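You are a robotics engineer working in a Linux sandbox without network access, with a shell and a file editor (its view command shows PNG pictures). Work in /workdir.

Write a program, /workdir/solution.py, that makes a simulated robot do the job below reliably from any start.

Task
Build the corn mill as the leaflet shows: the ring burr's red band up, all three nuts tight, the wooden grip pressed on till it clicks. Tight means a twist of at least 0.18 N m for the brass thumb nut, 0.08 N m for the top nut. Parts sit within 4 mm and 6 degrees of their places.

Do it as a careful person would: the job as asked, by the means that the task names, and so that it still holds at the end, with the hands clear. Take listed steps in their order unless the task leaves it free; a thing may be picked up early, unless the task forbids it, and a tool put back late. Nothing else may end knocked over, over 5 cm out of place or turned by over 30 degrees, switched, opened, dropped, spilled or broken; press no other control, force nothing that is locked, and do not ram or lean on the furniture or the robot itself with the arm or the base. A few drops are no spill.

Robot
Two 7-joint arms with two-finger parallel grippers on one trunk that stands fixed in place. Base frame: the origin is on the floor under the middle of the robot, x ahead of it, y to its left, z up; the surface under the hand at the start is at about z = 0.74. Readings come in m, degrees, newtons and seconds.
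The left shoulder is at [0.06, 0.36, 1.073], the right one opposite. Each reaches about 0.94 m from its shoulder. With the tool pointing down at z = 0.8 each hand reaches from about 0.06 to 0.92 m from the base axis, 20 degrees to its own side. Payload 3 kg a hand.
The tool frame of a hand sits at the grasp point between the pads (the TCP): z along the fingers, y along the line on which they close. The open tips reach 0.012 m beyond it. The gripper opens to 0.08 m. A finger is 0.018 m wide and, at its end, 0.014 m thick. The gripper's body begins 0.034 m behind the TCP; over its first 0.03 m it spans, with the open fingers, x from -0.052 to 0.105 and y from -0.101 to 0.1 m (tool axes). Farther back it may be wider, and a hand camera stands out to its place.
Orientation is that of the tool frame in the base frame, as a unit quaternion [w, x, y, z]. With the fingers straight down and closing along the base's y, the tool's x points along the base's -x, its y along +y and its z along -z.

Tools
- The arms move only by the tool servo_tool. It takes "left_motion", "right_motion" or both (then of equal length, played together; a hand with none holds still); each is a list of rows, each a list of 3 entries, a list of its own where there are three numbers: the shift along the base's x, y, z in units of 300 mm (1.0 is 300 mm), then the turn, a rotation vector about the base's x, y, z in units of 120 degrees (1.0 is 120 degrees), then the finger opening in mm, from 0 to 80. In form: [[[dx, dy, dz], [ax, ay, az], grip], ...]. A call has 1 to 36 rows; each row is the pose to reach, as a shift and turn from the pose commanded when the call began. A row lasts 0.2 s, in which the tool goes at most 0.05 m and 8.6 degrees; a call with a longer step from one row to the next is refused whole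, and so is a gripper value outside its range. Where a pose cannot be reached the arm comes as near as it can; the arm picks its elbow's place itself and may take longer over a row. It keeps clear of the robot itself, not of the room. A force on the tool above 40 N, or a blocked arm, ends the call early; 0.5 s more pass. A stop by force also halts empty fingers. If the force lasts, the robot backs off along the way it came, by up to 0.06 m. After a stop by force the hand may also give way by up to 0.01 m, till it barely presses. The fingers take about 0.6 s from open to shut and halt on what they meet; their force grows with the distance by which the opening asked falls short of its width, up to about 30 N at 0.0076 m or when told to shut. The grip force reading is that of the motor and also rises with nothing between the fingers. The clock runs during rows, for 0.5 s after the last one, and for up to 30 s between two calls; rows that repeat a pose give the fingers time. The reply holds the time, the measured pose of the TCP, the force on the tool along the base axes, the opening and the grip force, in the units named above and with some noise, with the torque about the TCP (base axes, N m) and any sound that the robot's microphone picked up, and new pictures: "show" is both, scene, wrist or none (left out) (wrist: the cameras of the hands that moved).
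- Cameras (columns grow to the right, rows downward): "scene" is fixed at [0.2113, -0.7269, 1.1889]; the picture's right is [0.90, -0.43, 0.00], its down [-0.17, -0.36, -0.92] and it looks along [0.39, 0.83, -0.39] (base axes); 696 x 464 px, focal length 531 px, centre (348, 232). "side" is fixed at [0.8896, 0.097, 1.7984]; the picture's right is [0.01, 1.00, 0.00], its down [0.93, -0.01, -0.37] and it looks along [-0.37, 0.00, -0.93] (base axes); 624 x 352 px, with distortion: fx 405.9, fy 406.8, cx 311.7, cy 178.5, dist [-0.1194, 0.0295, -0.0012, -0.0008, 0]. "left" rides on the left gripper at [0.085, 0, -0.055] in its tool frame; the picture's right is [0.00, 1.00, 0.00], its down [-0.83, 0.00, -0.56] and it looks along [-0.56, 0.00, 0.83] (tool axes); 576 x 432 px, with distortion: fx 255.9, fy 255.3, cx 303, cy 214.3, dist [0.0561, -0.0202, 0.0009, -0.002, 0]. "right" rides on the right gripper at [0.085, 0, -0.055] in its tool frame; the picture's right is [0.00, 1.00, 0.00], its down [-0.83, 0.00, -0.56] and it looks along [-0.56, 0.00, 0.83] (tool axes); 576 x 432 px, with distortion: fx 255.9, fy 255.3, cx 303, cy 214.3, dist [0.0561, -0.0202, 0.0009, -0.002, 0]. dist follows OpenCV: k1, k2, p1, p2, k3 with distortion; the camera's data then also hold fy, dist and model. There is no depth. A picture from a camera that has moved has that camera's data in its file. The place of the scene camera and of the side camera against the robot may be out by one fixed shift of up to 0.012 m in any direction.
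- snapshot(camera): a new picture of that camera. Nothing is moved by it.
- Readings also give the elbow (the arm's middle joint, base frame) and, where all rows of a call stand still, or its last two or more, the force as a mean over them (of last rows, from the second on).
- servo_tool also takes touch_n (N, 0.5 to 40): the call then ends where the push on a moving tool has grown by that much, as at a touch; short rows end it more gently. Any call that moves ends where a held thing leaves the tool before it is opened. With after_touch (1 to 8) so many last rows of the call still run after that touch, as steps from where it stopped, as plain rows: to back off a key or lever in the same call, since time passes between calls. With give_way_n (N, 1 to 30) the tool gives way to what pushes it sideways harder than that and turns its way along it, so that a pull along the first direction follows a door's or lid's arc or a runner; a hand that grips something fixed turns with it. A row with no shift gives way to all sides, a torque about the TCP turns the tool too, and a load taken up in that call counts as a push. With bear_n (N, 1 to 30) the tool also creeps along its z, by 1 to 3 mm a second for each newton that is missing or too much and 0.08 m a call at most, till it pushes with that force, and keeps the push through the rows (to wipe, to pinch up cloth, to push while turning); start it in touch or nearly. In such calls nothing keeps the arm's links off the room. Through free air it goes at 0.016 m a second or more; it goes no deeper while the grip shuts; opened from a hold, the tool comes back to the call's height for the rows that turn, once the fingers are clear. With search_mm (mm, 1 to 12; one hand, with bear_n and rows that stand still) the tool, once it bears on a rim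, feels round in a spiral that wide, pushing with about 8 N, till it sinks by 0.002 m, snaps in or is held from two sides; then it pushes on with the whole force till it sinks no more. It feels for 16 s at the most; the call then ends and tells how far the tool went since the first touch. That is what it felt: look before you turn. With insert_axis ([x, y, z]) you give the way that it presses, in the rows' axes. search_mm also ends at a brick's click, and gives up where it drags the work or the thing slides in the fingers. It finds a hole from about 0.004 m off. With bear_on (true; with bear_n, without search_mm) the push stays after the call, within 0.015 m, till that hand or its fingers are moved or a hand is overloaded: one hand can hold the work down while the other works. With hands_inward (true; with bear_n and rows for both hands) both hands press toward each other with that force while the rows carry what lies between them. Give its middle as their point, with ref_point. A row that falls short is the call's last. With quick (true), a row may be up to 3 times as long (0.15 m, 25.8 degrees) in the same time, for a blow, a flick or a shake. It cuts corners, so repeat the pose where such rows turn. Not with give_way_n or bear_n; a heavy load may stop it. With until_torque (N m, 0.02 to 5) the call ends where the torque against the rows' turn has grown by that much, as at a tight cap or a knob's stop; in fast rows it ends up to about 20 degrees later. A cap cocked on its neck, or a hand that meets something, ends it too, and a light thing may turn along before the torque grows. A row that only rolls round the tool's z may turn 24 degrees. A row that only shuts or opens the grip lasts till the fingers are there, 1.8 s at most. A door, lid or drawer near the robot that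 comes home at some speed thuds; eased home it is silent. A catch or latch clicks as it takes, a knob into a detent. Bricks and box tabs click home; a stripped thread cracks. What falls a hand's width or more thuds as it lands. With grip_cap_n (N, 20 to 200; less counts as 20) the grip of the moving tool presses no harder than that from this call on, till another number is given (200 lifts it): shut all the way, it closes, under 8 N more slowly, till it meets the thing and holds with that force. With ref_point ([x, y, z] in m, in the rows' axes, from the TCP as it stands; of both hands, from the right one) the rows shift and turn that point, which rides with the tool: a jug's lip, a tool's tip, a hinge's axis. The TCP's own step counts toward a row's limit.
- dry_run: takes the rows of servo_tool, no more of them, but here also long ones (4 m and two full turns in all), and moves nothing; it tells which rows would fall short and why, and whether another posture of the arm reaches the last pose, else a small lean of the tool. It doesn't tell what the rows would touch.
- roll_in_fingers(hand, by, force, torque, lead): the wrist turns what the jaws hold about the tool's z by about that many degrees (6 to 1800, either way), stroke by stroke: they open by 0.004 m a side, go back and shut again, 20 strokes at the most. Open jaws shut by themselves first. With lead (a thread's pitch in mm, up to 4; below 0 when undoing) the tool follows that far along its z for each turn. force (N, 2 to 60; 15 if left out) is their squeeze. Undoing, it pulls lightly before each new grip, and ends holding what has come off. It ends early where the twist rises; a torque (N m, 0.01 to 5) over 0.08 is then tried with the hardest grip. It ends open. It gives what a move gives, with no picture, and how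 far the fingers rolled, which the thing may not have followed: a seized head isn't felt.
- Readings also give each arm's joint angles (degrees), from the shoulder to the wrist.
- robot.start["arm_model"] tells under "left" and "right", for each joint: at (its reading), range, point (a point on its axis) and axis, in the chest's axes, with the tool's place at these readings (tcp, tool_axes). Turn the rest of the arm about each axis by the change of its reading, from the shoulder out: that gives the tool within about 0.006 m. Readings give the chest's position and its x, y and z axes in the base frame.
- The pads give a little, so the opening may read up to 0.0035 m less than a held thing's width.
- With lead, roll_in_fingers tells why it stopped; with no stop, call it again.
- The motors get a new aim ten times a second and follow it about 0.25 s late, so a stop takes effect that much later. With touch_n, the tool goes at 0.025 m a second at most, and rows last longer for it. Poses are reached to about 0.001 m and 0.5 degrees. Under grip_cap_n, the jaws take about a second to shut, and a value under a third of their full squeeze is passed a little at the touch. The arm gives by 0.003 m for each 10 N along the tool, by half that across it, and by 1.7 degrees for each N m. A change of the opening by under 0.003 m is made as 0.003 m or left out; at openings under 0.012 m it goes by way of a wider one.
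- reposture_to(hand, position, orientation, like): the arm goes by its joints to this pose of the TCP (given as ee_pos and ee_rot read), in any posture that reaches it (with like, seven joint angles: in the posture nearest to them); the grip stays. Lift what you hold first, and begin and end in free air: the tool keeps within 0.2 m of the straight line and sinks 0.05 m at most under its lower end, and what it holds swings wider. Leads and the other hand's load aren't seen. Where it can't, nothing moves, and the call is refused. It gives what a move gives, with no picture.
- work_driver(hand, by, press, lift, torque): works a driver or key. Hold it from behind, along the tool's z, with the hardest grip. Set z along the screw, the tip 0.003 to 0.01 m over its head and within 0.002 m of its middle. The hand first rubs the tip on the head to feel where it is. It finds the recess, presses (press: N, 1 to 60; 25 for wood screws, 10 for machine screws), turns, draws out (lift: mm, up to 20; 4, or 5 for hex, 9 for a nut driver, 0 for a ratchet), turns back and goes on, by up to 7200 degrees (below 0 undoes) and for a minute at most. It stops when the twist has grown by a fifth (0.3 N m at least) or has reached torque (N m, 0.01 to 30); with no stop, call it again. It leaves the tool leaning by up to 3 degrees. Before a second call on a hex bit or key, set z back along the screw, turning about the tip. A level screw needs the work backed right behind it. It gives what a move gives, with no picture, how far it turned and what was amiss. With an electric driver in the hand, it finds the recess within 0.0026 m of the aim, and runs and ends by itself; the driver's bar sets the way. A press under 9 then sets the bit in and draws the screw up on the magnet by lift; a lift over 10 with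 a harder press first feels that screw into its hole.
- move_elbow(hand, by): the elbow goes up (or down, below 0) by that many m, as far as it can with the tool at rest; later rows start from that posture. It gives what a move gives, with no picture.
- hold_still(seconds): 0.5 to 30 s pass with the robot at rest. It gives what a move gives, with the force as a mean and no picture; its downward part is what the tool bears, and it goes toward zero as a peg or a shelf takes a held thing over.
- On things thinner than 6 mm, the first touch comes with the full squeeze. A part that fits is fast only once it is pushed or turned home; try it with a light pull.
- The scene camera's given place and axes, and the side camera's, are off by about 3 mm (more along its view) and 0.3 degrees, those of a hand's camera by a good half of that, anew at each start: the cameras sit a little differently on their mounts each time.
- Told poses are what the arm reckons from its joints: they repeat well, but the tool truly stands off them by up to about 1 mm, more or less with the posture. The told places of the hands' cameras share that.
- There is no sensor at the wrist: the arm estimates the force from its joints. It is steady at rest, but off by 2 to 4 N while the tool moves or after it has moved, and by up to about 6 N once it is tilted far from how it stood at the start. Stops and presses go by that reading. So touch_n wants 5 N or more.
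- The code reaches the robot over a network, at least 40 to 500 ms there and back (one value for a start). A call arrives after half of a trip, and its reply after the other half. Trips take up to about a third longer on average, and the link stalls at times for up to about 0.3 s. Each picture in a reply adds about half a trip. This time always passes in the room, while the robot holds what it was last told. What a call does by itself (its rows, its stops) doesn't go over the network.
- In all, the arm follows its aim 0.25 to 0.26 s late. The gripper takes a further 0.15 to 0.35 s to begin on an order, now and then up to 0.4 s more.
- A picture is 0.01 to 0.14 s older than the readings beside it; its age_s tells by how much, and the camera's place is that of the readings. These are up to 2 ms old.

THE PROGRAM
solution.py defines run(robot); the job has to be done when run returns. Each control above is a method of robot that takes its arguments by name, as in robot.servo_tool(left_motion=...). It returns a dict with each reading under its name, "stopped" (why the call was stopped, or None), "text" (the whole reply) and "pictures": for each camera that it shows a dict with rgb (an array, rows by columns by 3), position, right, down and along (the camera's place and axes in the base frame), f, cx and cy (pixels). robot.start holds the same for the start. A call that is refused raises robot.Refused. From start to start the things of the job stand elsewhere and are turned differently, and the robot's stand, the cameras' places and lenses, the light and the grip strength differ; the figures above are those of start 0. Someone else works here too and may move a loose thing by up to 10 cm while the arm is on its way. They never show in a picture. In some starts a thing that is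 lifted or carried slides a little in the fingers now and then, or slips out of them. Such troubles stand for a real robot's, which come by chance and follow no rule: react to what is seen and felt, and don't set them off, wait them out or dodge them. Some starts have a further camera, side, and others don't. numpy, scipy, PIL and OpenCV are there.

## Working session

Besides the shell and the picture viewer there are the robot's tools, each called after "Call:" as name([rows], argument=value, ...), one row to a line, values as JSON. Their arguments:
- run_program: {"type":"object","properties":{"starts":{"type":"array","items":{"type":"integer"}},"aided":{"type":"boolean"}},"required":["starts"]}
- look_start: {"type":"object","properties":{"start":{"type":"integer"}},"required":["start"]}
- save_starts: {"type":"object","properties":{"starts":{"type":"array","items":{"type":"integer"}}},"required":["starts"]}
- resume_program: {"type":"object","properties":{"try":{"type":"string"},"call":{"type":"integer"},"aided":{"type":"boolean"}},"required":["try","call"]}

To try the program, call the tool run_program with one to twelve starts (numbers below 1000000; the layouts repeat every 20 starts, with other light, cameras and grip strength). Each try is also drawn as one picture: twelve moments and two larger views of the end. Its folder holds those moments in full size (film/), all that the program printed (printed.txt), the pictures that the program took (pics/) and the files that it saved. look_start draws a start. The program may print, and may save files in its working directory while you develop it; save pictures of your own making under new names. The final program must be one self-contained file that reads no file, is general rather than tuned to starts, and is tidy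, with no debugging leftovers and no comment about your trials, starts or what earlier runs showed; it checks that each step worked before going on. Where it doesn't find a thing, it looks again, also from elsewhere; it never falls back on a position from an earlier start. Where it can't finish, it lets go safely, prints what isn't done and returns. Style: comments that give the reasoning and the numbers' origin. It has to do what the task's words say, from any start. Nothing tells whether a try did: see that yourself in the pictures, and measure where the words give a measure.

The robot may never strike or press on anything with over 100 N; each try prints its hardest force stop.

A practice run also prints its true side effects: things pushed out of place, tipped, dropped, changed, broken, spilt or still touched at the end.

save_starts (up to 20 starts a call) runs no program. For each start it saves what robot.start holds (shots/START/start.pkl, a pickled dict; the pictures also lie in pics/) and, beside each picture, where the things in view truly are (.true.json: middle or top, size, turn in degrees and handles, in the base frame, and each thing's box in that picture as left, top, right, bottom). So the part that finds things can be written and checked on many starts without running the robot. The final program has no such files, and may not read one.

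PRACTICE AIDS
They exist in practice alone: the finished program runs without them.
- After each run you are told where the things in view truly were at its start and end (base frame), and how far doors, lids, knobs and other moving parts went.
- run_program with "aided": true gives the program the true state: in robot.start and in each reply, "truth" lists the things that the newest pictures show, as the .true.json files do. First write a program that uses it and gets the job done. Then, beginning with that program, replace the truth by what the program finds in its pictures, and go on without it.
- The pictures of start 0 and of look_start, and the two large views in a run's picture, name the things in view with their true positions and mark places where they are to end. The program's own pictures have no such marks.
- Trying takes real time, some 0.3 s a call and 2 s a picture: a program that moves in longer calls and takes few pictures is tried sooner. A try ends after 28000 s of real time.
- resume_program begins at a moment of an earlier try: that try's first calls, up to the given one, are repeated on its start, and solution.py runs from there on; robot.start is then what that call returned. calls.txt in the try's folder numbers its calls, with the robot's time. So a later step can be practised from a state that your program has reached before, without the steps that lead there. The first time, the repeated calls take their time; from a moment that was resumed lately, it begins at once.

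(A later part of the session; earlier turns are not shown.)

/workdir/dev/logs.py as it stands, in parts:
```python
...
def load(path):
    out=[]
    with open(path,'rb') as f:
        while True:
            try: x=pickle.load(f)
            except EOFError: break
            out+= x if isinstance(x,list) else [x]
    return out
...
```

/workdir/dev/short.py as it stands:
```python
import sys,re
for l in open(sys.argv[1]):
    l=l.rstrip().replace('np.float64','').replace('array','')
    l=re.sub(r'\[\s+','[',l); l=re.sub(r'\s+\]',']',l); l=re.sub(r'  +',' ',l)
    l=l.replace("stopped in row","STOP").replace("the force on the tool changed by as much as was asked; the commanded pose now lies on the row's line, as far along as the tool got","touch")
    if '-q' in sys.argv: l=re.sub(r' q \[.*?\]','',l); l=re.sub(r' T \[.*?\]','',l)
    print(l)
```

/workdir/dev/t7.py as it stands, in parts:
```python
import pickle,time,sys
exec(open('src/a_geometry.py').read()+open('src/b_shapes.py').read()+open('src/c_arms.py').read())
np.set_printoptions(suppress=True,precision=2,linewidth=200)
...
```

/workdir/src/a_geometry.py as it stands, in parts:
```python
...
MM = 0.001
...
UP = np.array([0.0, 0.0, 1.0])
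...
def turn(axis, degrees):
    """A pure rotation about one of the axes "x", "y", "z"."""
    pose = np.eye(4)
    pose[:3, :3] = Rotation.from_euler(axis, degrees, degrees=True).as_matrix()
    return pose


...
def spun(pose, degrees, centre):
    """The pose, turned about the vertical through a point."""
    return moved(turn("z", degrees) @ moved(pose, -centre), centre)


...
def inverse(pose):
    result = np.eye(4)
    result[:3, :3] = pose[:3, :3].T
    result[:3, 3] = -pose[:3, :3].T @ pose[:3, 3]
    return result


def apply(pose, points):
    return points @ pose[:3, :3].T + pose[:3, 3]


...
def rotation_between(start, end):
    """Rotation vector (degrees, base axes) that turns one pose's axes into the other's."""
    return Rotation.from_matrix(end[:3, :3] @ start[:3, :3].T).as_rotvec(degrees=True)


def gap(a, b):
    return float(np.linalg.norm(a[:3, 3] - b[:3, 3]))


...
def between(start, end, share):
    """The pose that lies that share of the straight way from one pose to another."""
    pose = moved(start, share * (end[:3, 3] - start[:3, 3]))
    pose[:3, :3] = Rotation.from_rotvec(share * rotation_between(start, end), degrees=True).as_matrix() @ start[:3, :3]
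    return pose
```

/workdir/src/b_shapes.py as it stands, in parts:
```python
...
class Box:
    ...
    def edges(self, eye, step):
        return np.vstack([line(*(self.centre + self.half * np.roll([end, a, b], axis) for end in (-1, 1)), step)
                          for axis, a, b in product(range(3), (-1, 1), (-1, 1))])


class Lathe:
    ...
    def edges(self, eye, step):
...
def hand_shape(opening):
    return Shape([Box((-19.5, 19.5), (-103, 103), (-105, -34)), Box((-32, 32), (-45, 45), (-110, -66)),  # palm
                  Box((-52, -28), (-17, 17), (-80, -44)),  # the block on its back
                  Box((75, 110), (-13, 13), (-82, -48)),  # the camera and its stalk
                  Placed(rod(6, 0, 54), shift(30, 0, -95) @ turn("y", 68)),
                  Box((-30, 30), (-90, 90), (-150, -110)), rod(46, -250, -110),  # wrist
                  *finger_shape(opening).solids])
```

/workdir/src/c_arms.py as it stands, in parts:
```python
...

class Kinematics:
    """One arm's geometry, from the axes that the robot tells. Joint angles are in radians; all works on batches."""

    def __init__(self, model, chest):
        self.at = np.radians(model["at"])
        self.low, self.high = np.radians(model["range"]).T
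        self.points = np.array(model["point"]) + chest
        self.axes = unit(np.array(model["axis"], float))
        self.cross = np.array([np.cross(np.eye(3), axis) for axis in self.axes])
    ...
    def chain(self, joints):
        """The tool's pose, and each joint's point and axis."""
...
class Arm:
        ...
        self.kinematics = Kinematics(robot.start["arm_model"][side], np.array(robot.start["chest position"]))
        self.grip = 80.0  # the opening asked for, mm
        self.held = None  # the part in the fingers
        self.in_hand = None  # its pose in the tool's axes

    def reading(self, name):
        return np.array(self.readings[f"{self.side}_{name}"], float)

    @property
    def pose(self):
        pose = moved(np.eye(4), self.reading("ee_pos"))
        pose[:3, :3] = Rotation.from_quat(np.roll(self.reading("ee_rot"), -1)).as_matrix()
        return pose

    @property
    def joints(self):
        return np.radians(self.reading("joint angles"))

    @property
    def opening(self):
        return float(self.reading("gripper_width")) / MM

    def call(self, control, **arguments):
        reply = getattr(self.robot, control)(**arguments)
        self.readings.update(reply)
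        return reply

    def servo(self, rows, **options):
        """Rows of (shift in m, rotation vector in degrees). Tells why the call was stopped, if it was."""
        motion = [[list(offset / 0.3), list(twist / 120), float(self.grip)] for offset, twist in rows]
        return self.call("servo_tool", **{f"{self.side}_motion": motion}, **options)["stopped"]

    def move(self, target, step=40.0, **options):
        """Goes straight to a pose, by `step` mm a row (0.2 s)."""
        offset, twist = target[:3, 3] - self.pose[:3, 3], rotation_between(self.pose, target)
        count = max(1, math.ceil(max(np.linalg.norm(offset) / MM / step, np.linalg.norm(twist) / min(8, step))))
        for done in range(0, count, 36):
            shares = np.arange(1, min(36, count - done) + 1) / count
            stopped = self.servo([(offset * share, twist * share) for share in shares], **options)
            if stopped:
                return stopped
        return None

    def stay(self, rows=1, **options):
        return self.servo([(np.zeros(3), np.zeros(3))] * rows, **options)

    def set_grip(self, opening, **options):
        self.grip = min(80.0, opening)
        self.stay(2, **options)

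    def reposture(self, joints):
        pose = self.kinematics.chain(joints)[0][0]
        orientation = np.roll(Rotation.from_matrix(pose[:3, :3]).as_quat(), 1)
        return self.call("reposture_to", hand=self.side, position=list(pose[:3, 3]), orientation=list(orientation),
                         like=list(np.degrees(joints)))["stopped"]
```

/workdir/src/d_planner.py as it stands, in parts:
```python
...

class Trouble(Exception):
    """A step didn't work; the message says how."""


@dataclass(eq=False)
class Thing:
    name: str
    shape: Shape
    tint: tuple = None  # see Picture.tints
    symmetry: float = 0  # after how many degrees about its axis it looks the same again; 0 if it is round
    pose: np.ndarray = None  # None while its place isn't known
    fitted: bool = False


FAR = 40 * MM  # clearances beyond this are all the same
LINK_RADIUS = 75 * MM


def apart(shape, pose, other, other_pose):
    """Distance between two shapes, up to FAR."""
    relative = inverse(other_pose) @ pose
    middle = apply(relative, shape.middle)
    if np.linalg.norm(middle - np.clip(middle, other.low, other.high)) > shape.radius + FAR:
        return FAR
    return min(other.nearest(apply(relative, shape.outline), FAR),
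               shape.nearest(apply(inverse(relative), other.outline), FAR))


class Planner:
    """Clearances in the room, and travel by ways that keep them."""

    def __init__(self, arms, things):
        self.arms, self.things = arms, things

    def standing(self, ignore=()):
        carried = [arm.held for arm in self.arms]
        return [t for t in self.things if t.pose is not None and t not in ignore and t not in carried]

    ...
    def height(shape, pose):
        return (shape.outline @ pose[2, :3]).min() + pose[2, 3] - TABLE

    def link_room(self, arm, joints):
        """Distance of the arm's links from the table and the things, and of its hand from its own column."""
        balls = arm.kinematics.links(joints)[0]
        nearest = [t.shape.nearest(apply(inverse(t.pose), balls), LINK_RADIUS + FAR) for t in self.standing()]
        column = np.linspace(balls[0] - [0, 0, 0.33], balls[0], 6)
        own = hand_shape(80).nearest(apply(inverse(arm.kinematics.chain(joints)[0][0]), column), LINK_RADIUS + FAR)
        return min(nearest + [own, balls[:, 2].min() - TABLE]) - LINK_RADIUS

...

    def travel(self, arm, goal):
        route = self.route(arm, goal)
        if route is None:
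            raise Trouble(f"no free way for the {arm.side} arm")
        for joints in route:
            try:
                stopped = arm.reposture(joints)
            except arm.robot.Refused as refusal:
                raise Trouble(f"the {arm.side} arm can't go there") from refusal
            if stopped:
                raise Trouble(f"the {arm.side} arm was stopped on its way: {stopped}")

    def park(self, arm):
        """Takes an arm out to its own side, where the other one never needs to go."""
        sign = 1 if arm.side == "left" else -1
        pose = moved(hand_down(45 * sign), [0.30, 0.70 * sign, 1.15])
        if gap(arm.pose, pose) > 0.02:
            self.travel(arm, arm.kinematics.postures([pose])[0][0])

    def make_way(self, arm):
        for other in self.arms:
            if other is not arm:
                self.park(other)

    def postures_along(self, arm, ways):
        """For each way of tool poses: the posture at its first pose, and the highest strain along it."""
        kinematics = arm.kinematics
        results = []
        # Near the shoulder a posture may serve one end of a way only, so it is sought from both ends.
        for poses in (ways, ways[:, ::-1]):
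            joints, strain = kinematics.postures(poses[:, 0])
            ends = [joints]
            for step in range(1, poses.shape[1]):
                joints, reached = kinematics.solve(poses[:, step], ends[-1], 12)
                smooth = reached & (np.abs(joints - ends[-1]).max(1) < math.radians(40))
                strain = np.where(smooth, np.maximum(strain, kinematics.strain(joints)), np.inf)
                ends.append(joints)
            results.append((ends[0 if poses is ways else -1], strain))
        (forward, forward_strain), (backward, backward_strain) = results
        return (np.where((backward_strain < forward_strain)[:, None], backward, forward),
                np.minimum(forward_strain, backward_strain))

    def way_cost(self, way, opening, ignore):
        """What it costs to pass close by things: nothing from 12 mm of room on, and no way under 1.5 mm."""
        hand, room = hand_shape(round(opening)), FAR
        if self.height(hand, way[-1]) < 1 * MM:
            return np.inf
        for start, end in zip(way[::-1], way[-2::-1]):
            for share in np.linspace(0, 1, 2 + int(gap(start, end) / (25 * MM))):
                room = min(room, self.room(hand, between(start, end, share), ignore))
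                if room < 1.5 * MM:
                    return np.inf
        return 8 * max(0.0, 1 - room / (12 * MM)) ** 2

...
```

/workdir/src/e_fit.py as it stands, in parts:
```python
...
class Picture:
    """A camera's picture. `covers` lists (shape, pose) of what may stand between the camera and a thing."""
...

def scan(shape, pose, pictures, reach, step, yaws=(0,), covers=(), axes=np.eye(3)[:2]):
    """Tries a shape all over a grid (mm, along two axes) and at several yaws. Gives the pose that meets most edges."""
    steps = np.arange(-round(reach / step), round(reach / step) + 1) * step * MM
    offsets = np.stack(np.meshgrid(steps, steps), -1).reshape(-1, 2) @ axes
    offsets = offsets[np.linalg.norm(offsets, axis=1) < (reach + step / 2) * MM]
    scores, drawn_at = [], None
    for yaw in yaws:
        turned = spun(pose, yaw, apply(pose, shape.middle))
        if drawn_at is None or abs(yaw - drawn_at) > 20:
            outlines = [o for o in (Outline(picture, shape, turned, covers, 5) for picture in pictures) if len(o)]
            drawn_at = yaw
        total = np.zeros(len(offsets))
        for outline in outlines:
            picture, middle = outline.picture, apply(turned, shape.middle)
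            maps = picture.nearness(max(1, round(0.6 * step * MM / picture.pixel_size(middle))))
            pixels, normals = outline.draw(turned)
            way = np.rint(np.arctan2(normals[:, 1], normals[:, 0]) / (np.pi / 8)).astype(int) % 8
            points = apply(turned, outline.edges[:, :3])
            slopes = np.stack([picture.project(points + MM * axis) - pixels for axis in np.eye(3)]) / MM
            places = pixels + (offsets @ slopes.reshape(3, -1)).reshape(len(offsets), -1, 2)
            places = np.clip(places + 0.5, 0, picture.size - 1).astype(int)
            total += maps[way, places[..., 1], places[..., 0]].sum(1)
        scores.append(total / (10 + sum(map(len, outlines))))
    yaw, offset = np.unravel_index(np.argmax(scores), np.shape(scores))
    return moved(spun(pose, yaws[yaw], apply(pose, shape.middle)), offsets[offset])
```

```bash
cd /workdir
python - <<'E'
s=open('src/d_planner.py').read()
s=s.replace('''class Trouble(Exception):
    """A step didn't work; the message says how."""


''','')
old=s[s.index('@dataclass(eq=False)\nclass Thing'):s.index('FAR = 40')]
new='''@dataclass(eq=False)
class Thing:
    name: str
    shape: Shape
    tint: tuple = None  # see Picture.tints
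    symmetry: int = 0  # after how many degrees about its axis it is as before; 0 if it is round
    holds: tuple = ()  # how the hand takes it to fit it
    pose: np.ndarray = None  # where it was last seen
    lost: bool = True  # it has to be looked for
    seat: np.ndarray = None  # its pose in the axes of the mill's body, once it is on the mill

    @property
    def turns(self):
        """The turns about its axis that make no difference to it."""
        return [turn("z", yaw) for yaw in range(0, 360, self.symmetry or 15)]


@dataclass
class Option:
    """A way that an arm can go."""
    cost: float
    arm: Arm
    number: int  # which of the ways that were offered
    joints: np.ndarray  # the posture at its start
    sweep: list  # (shape, pose) of the hand and its load along it
    blockers: list  # what has to be moved first


'''
s=s.replace(old,new)
old=s[s.index('    def travel(self'):s.index('    def park(')]
new='''    def hop(self, arm, joints, splits=2):
        """The robot refuses a few hops that look fine from here; those are tried in halves."""
        try:
            arm.reposture(joints)
        except arm.robot.Refused as refusal:
            if not splits:
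                raise Trouble(f"the {arm.side} arm can't go there") from refusal
            self.hop(arm, (arm.joints + joints) / 2, splits - 1)
            self.hop(arm, joints, splits - 1)

    def travel(self, arm, goal):
        route = self.route(arm, goal)
        if route is None:
            raise Trouble(f"no free way for the {arm.side} arm")
        for joints in route:
            self.hop(arm, joints)

'''
s=s.replace(old,new)
old=s[s.index('    def make_way(self'):s.index('    def postures_along')]
new='''    def start(self, option):
        """Takes an arm to the start of its way, and the other one out of it."""
        for other in self.arms:
            if other is not option.arm:
                self.park(other)
        self.travel(option.arm, option.joints)

'''
s=s.replace(old,new)
old=s[s.index('    def way_cost(self'):]
new='''    def rate(self, way, opening, load, ignore, movable):
        """A way's cost, sweep and blockers. Room costs nothing from 12 mm on; under 1.5 mm the way is blocked."""
        hand = hand_shape(round(opening))
        if self.height(hand, way[-1]) < 1 * MM:
            return np.inf, [], []
        poses = [between(start, end, share) for start, end in pairwise(way[::-1])
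                 for share in np.linspace(0, 1, 2 + int(gap(start, end) / (25 * MM)))]
        hands = [(hand, pose) for pose in poses]
        sweep = hands + ([(load[0], pose @ load[1]) for pose in poses] if load else [])
        least, blockers = FAR, []
        for thing in sorted(self.standing(ignore), key=lambda thing: thing in movable):
            room = FAR
            for placed in sweep if thing.seat is None else hands:  # the load is meant to touch the mill
                room = min(room, apart(*placed, thing.shape, thing.pose))
                if room < 1.5 * MM:
                    break
            if thing in movable and room < 4 * MM:  # it may have been seen from afar only
                blockers.append(thing)
            elif room < 1.5 * MM:
                return np.inf, [], []
            else:
                least = min(least, room)
        return 8 * max(0.0, 1 - least / (12 * MM)) ** 2 + 15 * len(blockers), sweep, blockers

    def options(self, arms, ways, opening, load=None, ignore=(), movable=()):
        """The ways (lists of tool poses) that an arm can go, the cheapest first. A load is (shape, pose in hand)."""
        rated = [self.rate(way, opening, load, ignore, movable) for way in ways]
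        free, found = [number for number, (cost, *_) in enumerate(rated) if cost < np.inf], []
        for arm in arms if free else ():
            for number, joints, strain in zip(free, *self.postures_along(arm, np.array(ways)[free])):
                cost, sweep, blockers = rated[number]
                if strain < np.inf and self.link_room(arm, joints) > 0:
                    cost += strain + 0.1 * np.abs(joints - arm.joints).max()
                    found.append(Option(cost, arm, number, joints, sweep, blockers))
        return sorted(found, key=lambda option: option.cost)
'''
s=s.replace(old,new)
open('src/d_planner.py','w').write(s)

s=open('src/c_arms.py').read()
s=s.replace('''class Kinematics:''','''class Trouble(Exception):
    """A step didn't work; the message says how."""


class Kinematics:''',1)
old=s[s.index('    def call(self, control'):]
new='''    @property
    def push(self):
        """The upward force on the tool, in N. Its zero drifts by a few N from posture to posture."""
        return self.reading("contact_force")[2]

    def call(self, control, **arguments):
        reply = getattr(self.robot, control)(**arguments)
        self.readings.update(reply)
        if self.held and (self.opening < 1.5 or "left the tool" in (reply["stopped"] or "")):
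            raise Trouble(f"the {self.held.name} slipped out of the fingers")
        return reply

    def servo(self, rows, **options):
        """Rows of (shift in m, rotation vector in degrees). Tells whether a stop that the options ask for came."""
        motion = [[list(offset / 0.3), list(twist / 120), float(self.grip)] for offset, twist in rows]
        try:
            stopped = self.call("servo_tool", **{f"{self.side}_motion": motion}, **options)["stopped"]
        except self.robot.Refused as refusal:
            raise Trouble(f"the {self.side} arm can't move so") from refusal
        if stopped and not options:
            raise Trouble(f"the {self.side} arm was stopped: {stopped}")
        return bool(stopped)

    def move(self, target, step=20.0, **options):
        """Goes straight to a pose, by `step` mm a row (0.2 s)."""
        offset, twist = target[:3, 3] - self.pose[:3, 3], rotation_between(self.pose, target)
        count = max(1, math.ceil(max(np.linalg.norm(offset) / MM / step, np.linalg.norm(twist) / min(8, step))))
        for done in range(0, count, 36):
            shares = np.arange(1, min(36, count - done) + 1) / count
            if self.servo([(offset * share, twist * share) for share in shares], **options):
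                return True
        return False

    def put(self, pose, step=20.0, **options):
        """Moves so that the held part gets to a pose."""
        return self.move(pose @ inverse(self.in_hand), step, **options)

    def roll(self, degrees, step=24.0, sink=0.0, **options):
        """Turns the downward tool clockwise as seen from above, going down by `sink` mm meanwhile."""
        count = math.ceil(abs(degrees) / step)
        shares, axis = np.arange(1, count + 1) / count, self.pose[:3, 2]
        return self.servo([(axis * sink * MM * share, axis * degrees * share) for share in shares], **options)

    def stay(self, rows=1, **options):
        return self.servo([(np.zeros(3), np.zeros(3))] * rows, **options)

    def set_grip(self, opening):
        self.grip = min(80.0, opening)
        self.stay(2)

    def unload(self, free):
        """Rises till the push is back at what it read in free air. The arm gives by 0.3 mm for each N."""
        for _ in range(8):
            if self.push < free + 3.5:
                break
            self.servo([(UP * min(0.3 * (self.push - free), 5) * MM, np.zeros(3))])

    def reposture(self, joints):
        pose = self.kinematics.chain(joints)[0][0]
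        orientation = np.roll(Rotation.from_matrix(pose[:3, :3]).as_quat(), 1)
        stopped = self.call("reposture_to", hand=self.side, position=list(pose[:3, 3]), orientation=list(orientation),
                            like=list(np.degrees(joints)))["stopped"]
        if stopped:
            raise Trouble(f"the {self.side} arm was stopped on its way: {stopped}")
'''
s=s.replace(old,new)
s=s.replace('''    @property
    def joints(self):''','''    @property
    def load_pose(self):
        return self.pose @ self.in_hand

    @property
    def joints(self):''')
open('src/c_arms.py','w').write(s)

s=open('src/e_fit.py').read()
s=s.replace('''def scan(shape, pose, pictures, reach, step, yaws=(0,), covers=(), axes=np.eye(3)[:2]):
    """Tries a shape all over a grid (mm, along two axes) and at several yaws. Gives the pose that meets most edges."""
''','''def scan(shape, pose, pictures, reach, step, yaws=(0,), covers=(), axes=np.eye(3)[:2], pivot=None):
    """Tries a shape all over a grid (mm, along two axes) and at several yaws. Gives the pose that meets most edges."""
    pivot = apply(pose, shape.middle) if pivot is None else pivot
''')
s=s.replace("turned = spun(pose, yaw, apply(pose, shape.middle))","turned = spun(pose, yaw, pivot)").replace("spun(pose, yaws[yaw], apply(pose, shape.middle))","spun(pose, yaws[yaw], pivot)")
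open('src/e_fit.py','w').write(s)
E
grep -h "left the tool\|REFUSED\|OUT\|short of\|fall" runs/009*/notes.txt runs/008*/notes.txt | python dev/short.py /dev/stdin -q | cut -c1-420 | head; grep -h "roll_" runs/008_start0/notes.txt | python dev/short.py /dev/stdin | cut -c1-400 | head -12;  grep -h "stops so far" runs/009*/notes.txt | grep -v "as was asked" | grep "stopped" | python dev/short.py /dev/stdin -q | cut -c1-420 | head -5
```

```text
#247 servo left t 367.5 (1.0) p [0.5087 -0.2432 0.7986] F [-0.8 -0.2 1.4] w 0.0 23.1 ['STOP 4 (left hand): the held thing left the tool; the commanded pose is now the measured one']
REFUSED reposture_to it found no way there; nothing moved
#205 roll_ right {'by': 720, 'lead': 1.5, 'torque': 0.25} t 326.3 (64.0) p [0.616 0.0854 0.9125] F [0. -2. -1.5] T [0.24 0.08 -0.19] w 38.7 0.1 q [37 39 2 86 -1 56 46] ['fingers rolled: 720.0', 'strokes: 5']
#207 roll_ right {'by': 720, 'lead': 1.5, 'torque': 0.25} t 377.7 (56.3) p [0.6157 0.0855 0.91] F [-1.2 -2.3 -2.] T [0.16 -0.01 -0.17] w 38.7 0.0 q [36 39 4 85 -2 56 46] ['fingers rolled: 720.0', 'strokes: 5']
#209 roll_ right {'by': 720, 'lead': 1.5, 'torque': 0.25} t 428.4 (65.7) p [0.6162 0.0853 0.9076] F [-1. -0.5 -1.9] T [0.05 0. -0.02] w 38.7 0.0 q [35 39 4 86 -1 55 46] ['fingers rolled: 720.0', 'strokes: 5']
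#211 roll_ right {'by': 720, 'lead': 1.5, 'torque': 0.25} t 453.7 (59.2) p [0.6168 0.0854 0.907] F [-1. -1. -1.3] T [0.11 -0.18 -0.16] w 39.0 0.0 q [27 40 14 86 -8 56 -3] ['fingers rolled: 166.0', 'strokes: 3', 'stopped: the twist at the wrist rose to the torque asked for']
#239 roll_ right {'by': 720, 'lead': 1.5, 'torque': 0.25} t 532.8 (106.5) p [0.4885 0.0989 0.9112] F [-0.3 0. -0.3] T [0.08 -0.03 -0.11] w 38.7 0.1 q [57 25 -10 109 6 47 50] ['fingers rolled: 720.0', 'strokes: 5']
#241 roll_ right {'by': 720, 'lead': 1.5, 'torque': 0.25} t 584.4 (110.0) p [0.4883 0.0988 0.9103] F [-2.6 -0.6 -2.4] T [0.09 -0.28 -0.05] w 38.7 0.1 q [58 26 -11 108 6 48 50] ['fingers rolled: 720.0', 'strokes: 5']
#243 roll_ right {'by': 720, 'lead': 1.5, 'torque': 0.25} t 647.0 (149.4) p [0.4882 0.0987 0.9089] F [-0.6 -1.3 -1.] T [0. -0.05 -0.08] w 38.5 0.1 q [51 26 -4 108 2 48 -12] ['fingers rolled: 622.0', 'strokes: 6', 'stopped: it turns too hard, or the strokes slip, at about 0.24 N m']
#245 roll_ right {'by': 720, 'lead': 1.5, 'torque': 0.25} t 660.1 (29.4) p [0.4882 0.0988 0.9088] F [-0.3 -1.6 -0.5] T [0.14 -0.02 -0.07] w 38.7 0.0 q [52 26 -6 108 3 48 -1] ['fingers rolled: 1.0', 'strokes: 2', 'stopped: the twist at the wrist rose to the torque asked for']
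#47 servo right t 54.1 (1.6) p [0.4154 0.0767 0.792] F [-2.3 -1.9 4.4] w 29.6 0.0 ['stops so far: 1, the hardest at 40 N', 'STOP 3 (right hand): the force on the tool passed its limit at 40 N (the readings are from after the stop); the commanded pose is now the measured one']
#59 servo left t 101.6 (2.0) p [0.4768 0.168 0.7892] F [0.7 -2.9 2.1] w 29.8 0.0 ['stops so far: 1, the hardest at 40 N', 'STOP 3 (left hand): the force on the tool passed its limit at 40 N (the readings are from after the stop); the commanded pose is now the measured one']
#50 servo left t 76.6 (3.2) p [0.5259 -0.0021 0.7971] F [-0.6 0.1 2.5] w 29.6 0.3 ['stops so far: 1, the hardest at 43 N', 'STOP 6 (left hand): the force on the tool passed its limit at 43 N (the readings are from after the stop); the commanded pose is now the measured one']
#132 servo left {'bear_n': 9, 'search_mm': 4, 'insert_axis': [0, 0, -1]} t 239.3 (6.8) p [0.5288 0.122 0.8449] F [-0.2 0.8 2.3] w 53.7 28.8 ['the left tool went since the first touch: [-0.0005, 0.0051, -0.0066]', 'stops so far: 1, the hardest at 43 N', 'STOP 3 (left hand): it sank and bears again, or is held from two sides; the commanded pose is now the measured one']
#161 servo left {'bear_n': 9, 'search_mm': 4, 'insert_axis': [0, 0, -1]} t 295.1 (24.8) p [0.5461 0.1682 0.8889] F [-0.2 0.5 -0.9] w 4.0 29.2 ['the left tool went since the first touch: [0.0003, 0.0067, -0.0062]', 'stops so far: 1, the hardest at 43 N', 'STOP 3 (left hand): it sank and bears again, or is held from two sides; the commanded pose is now the measured one']
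```

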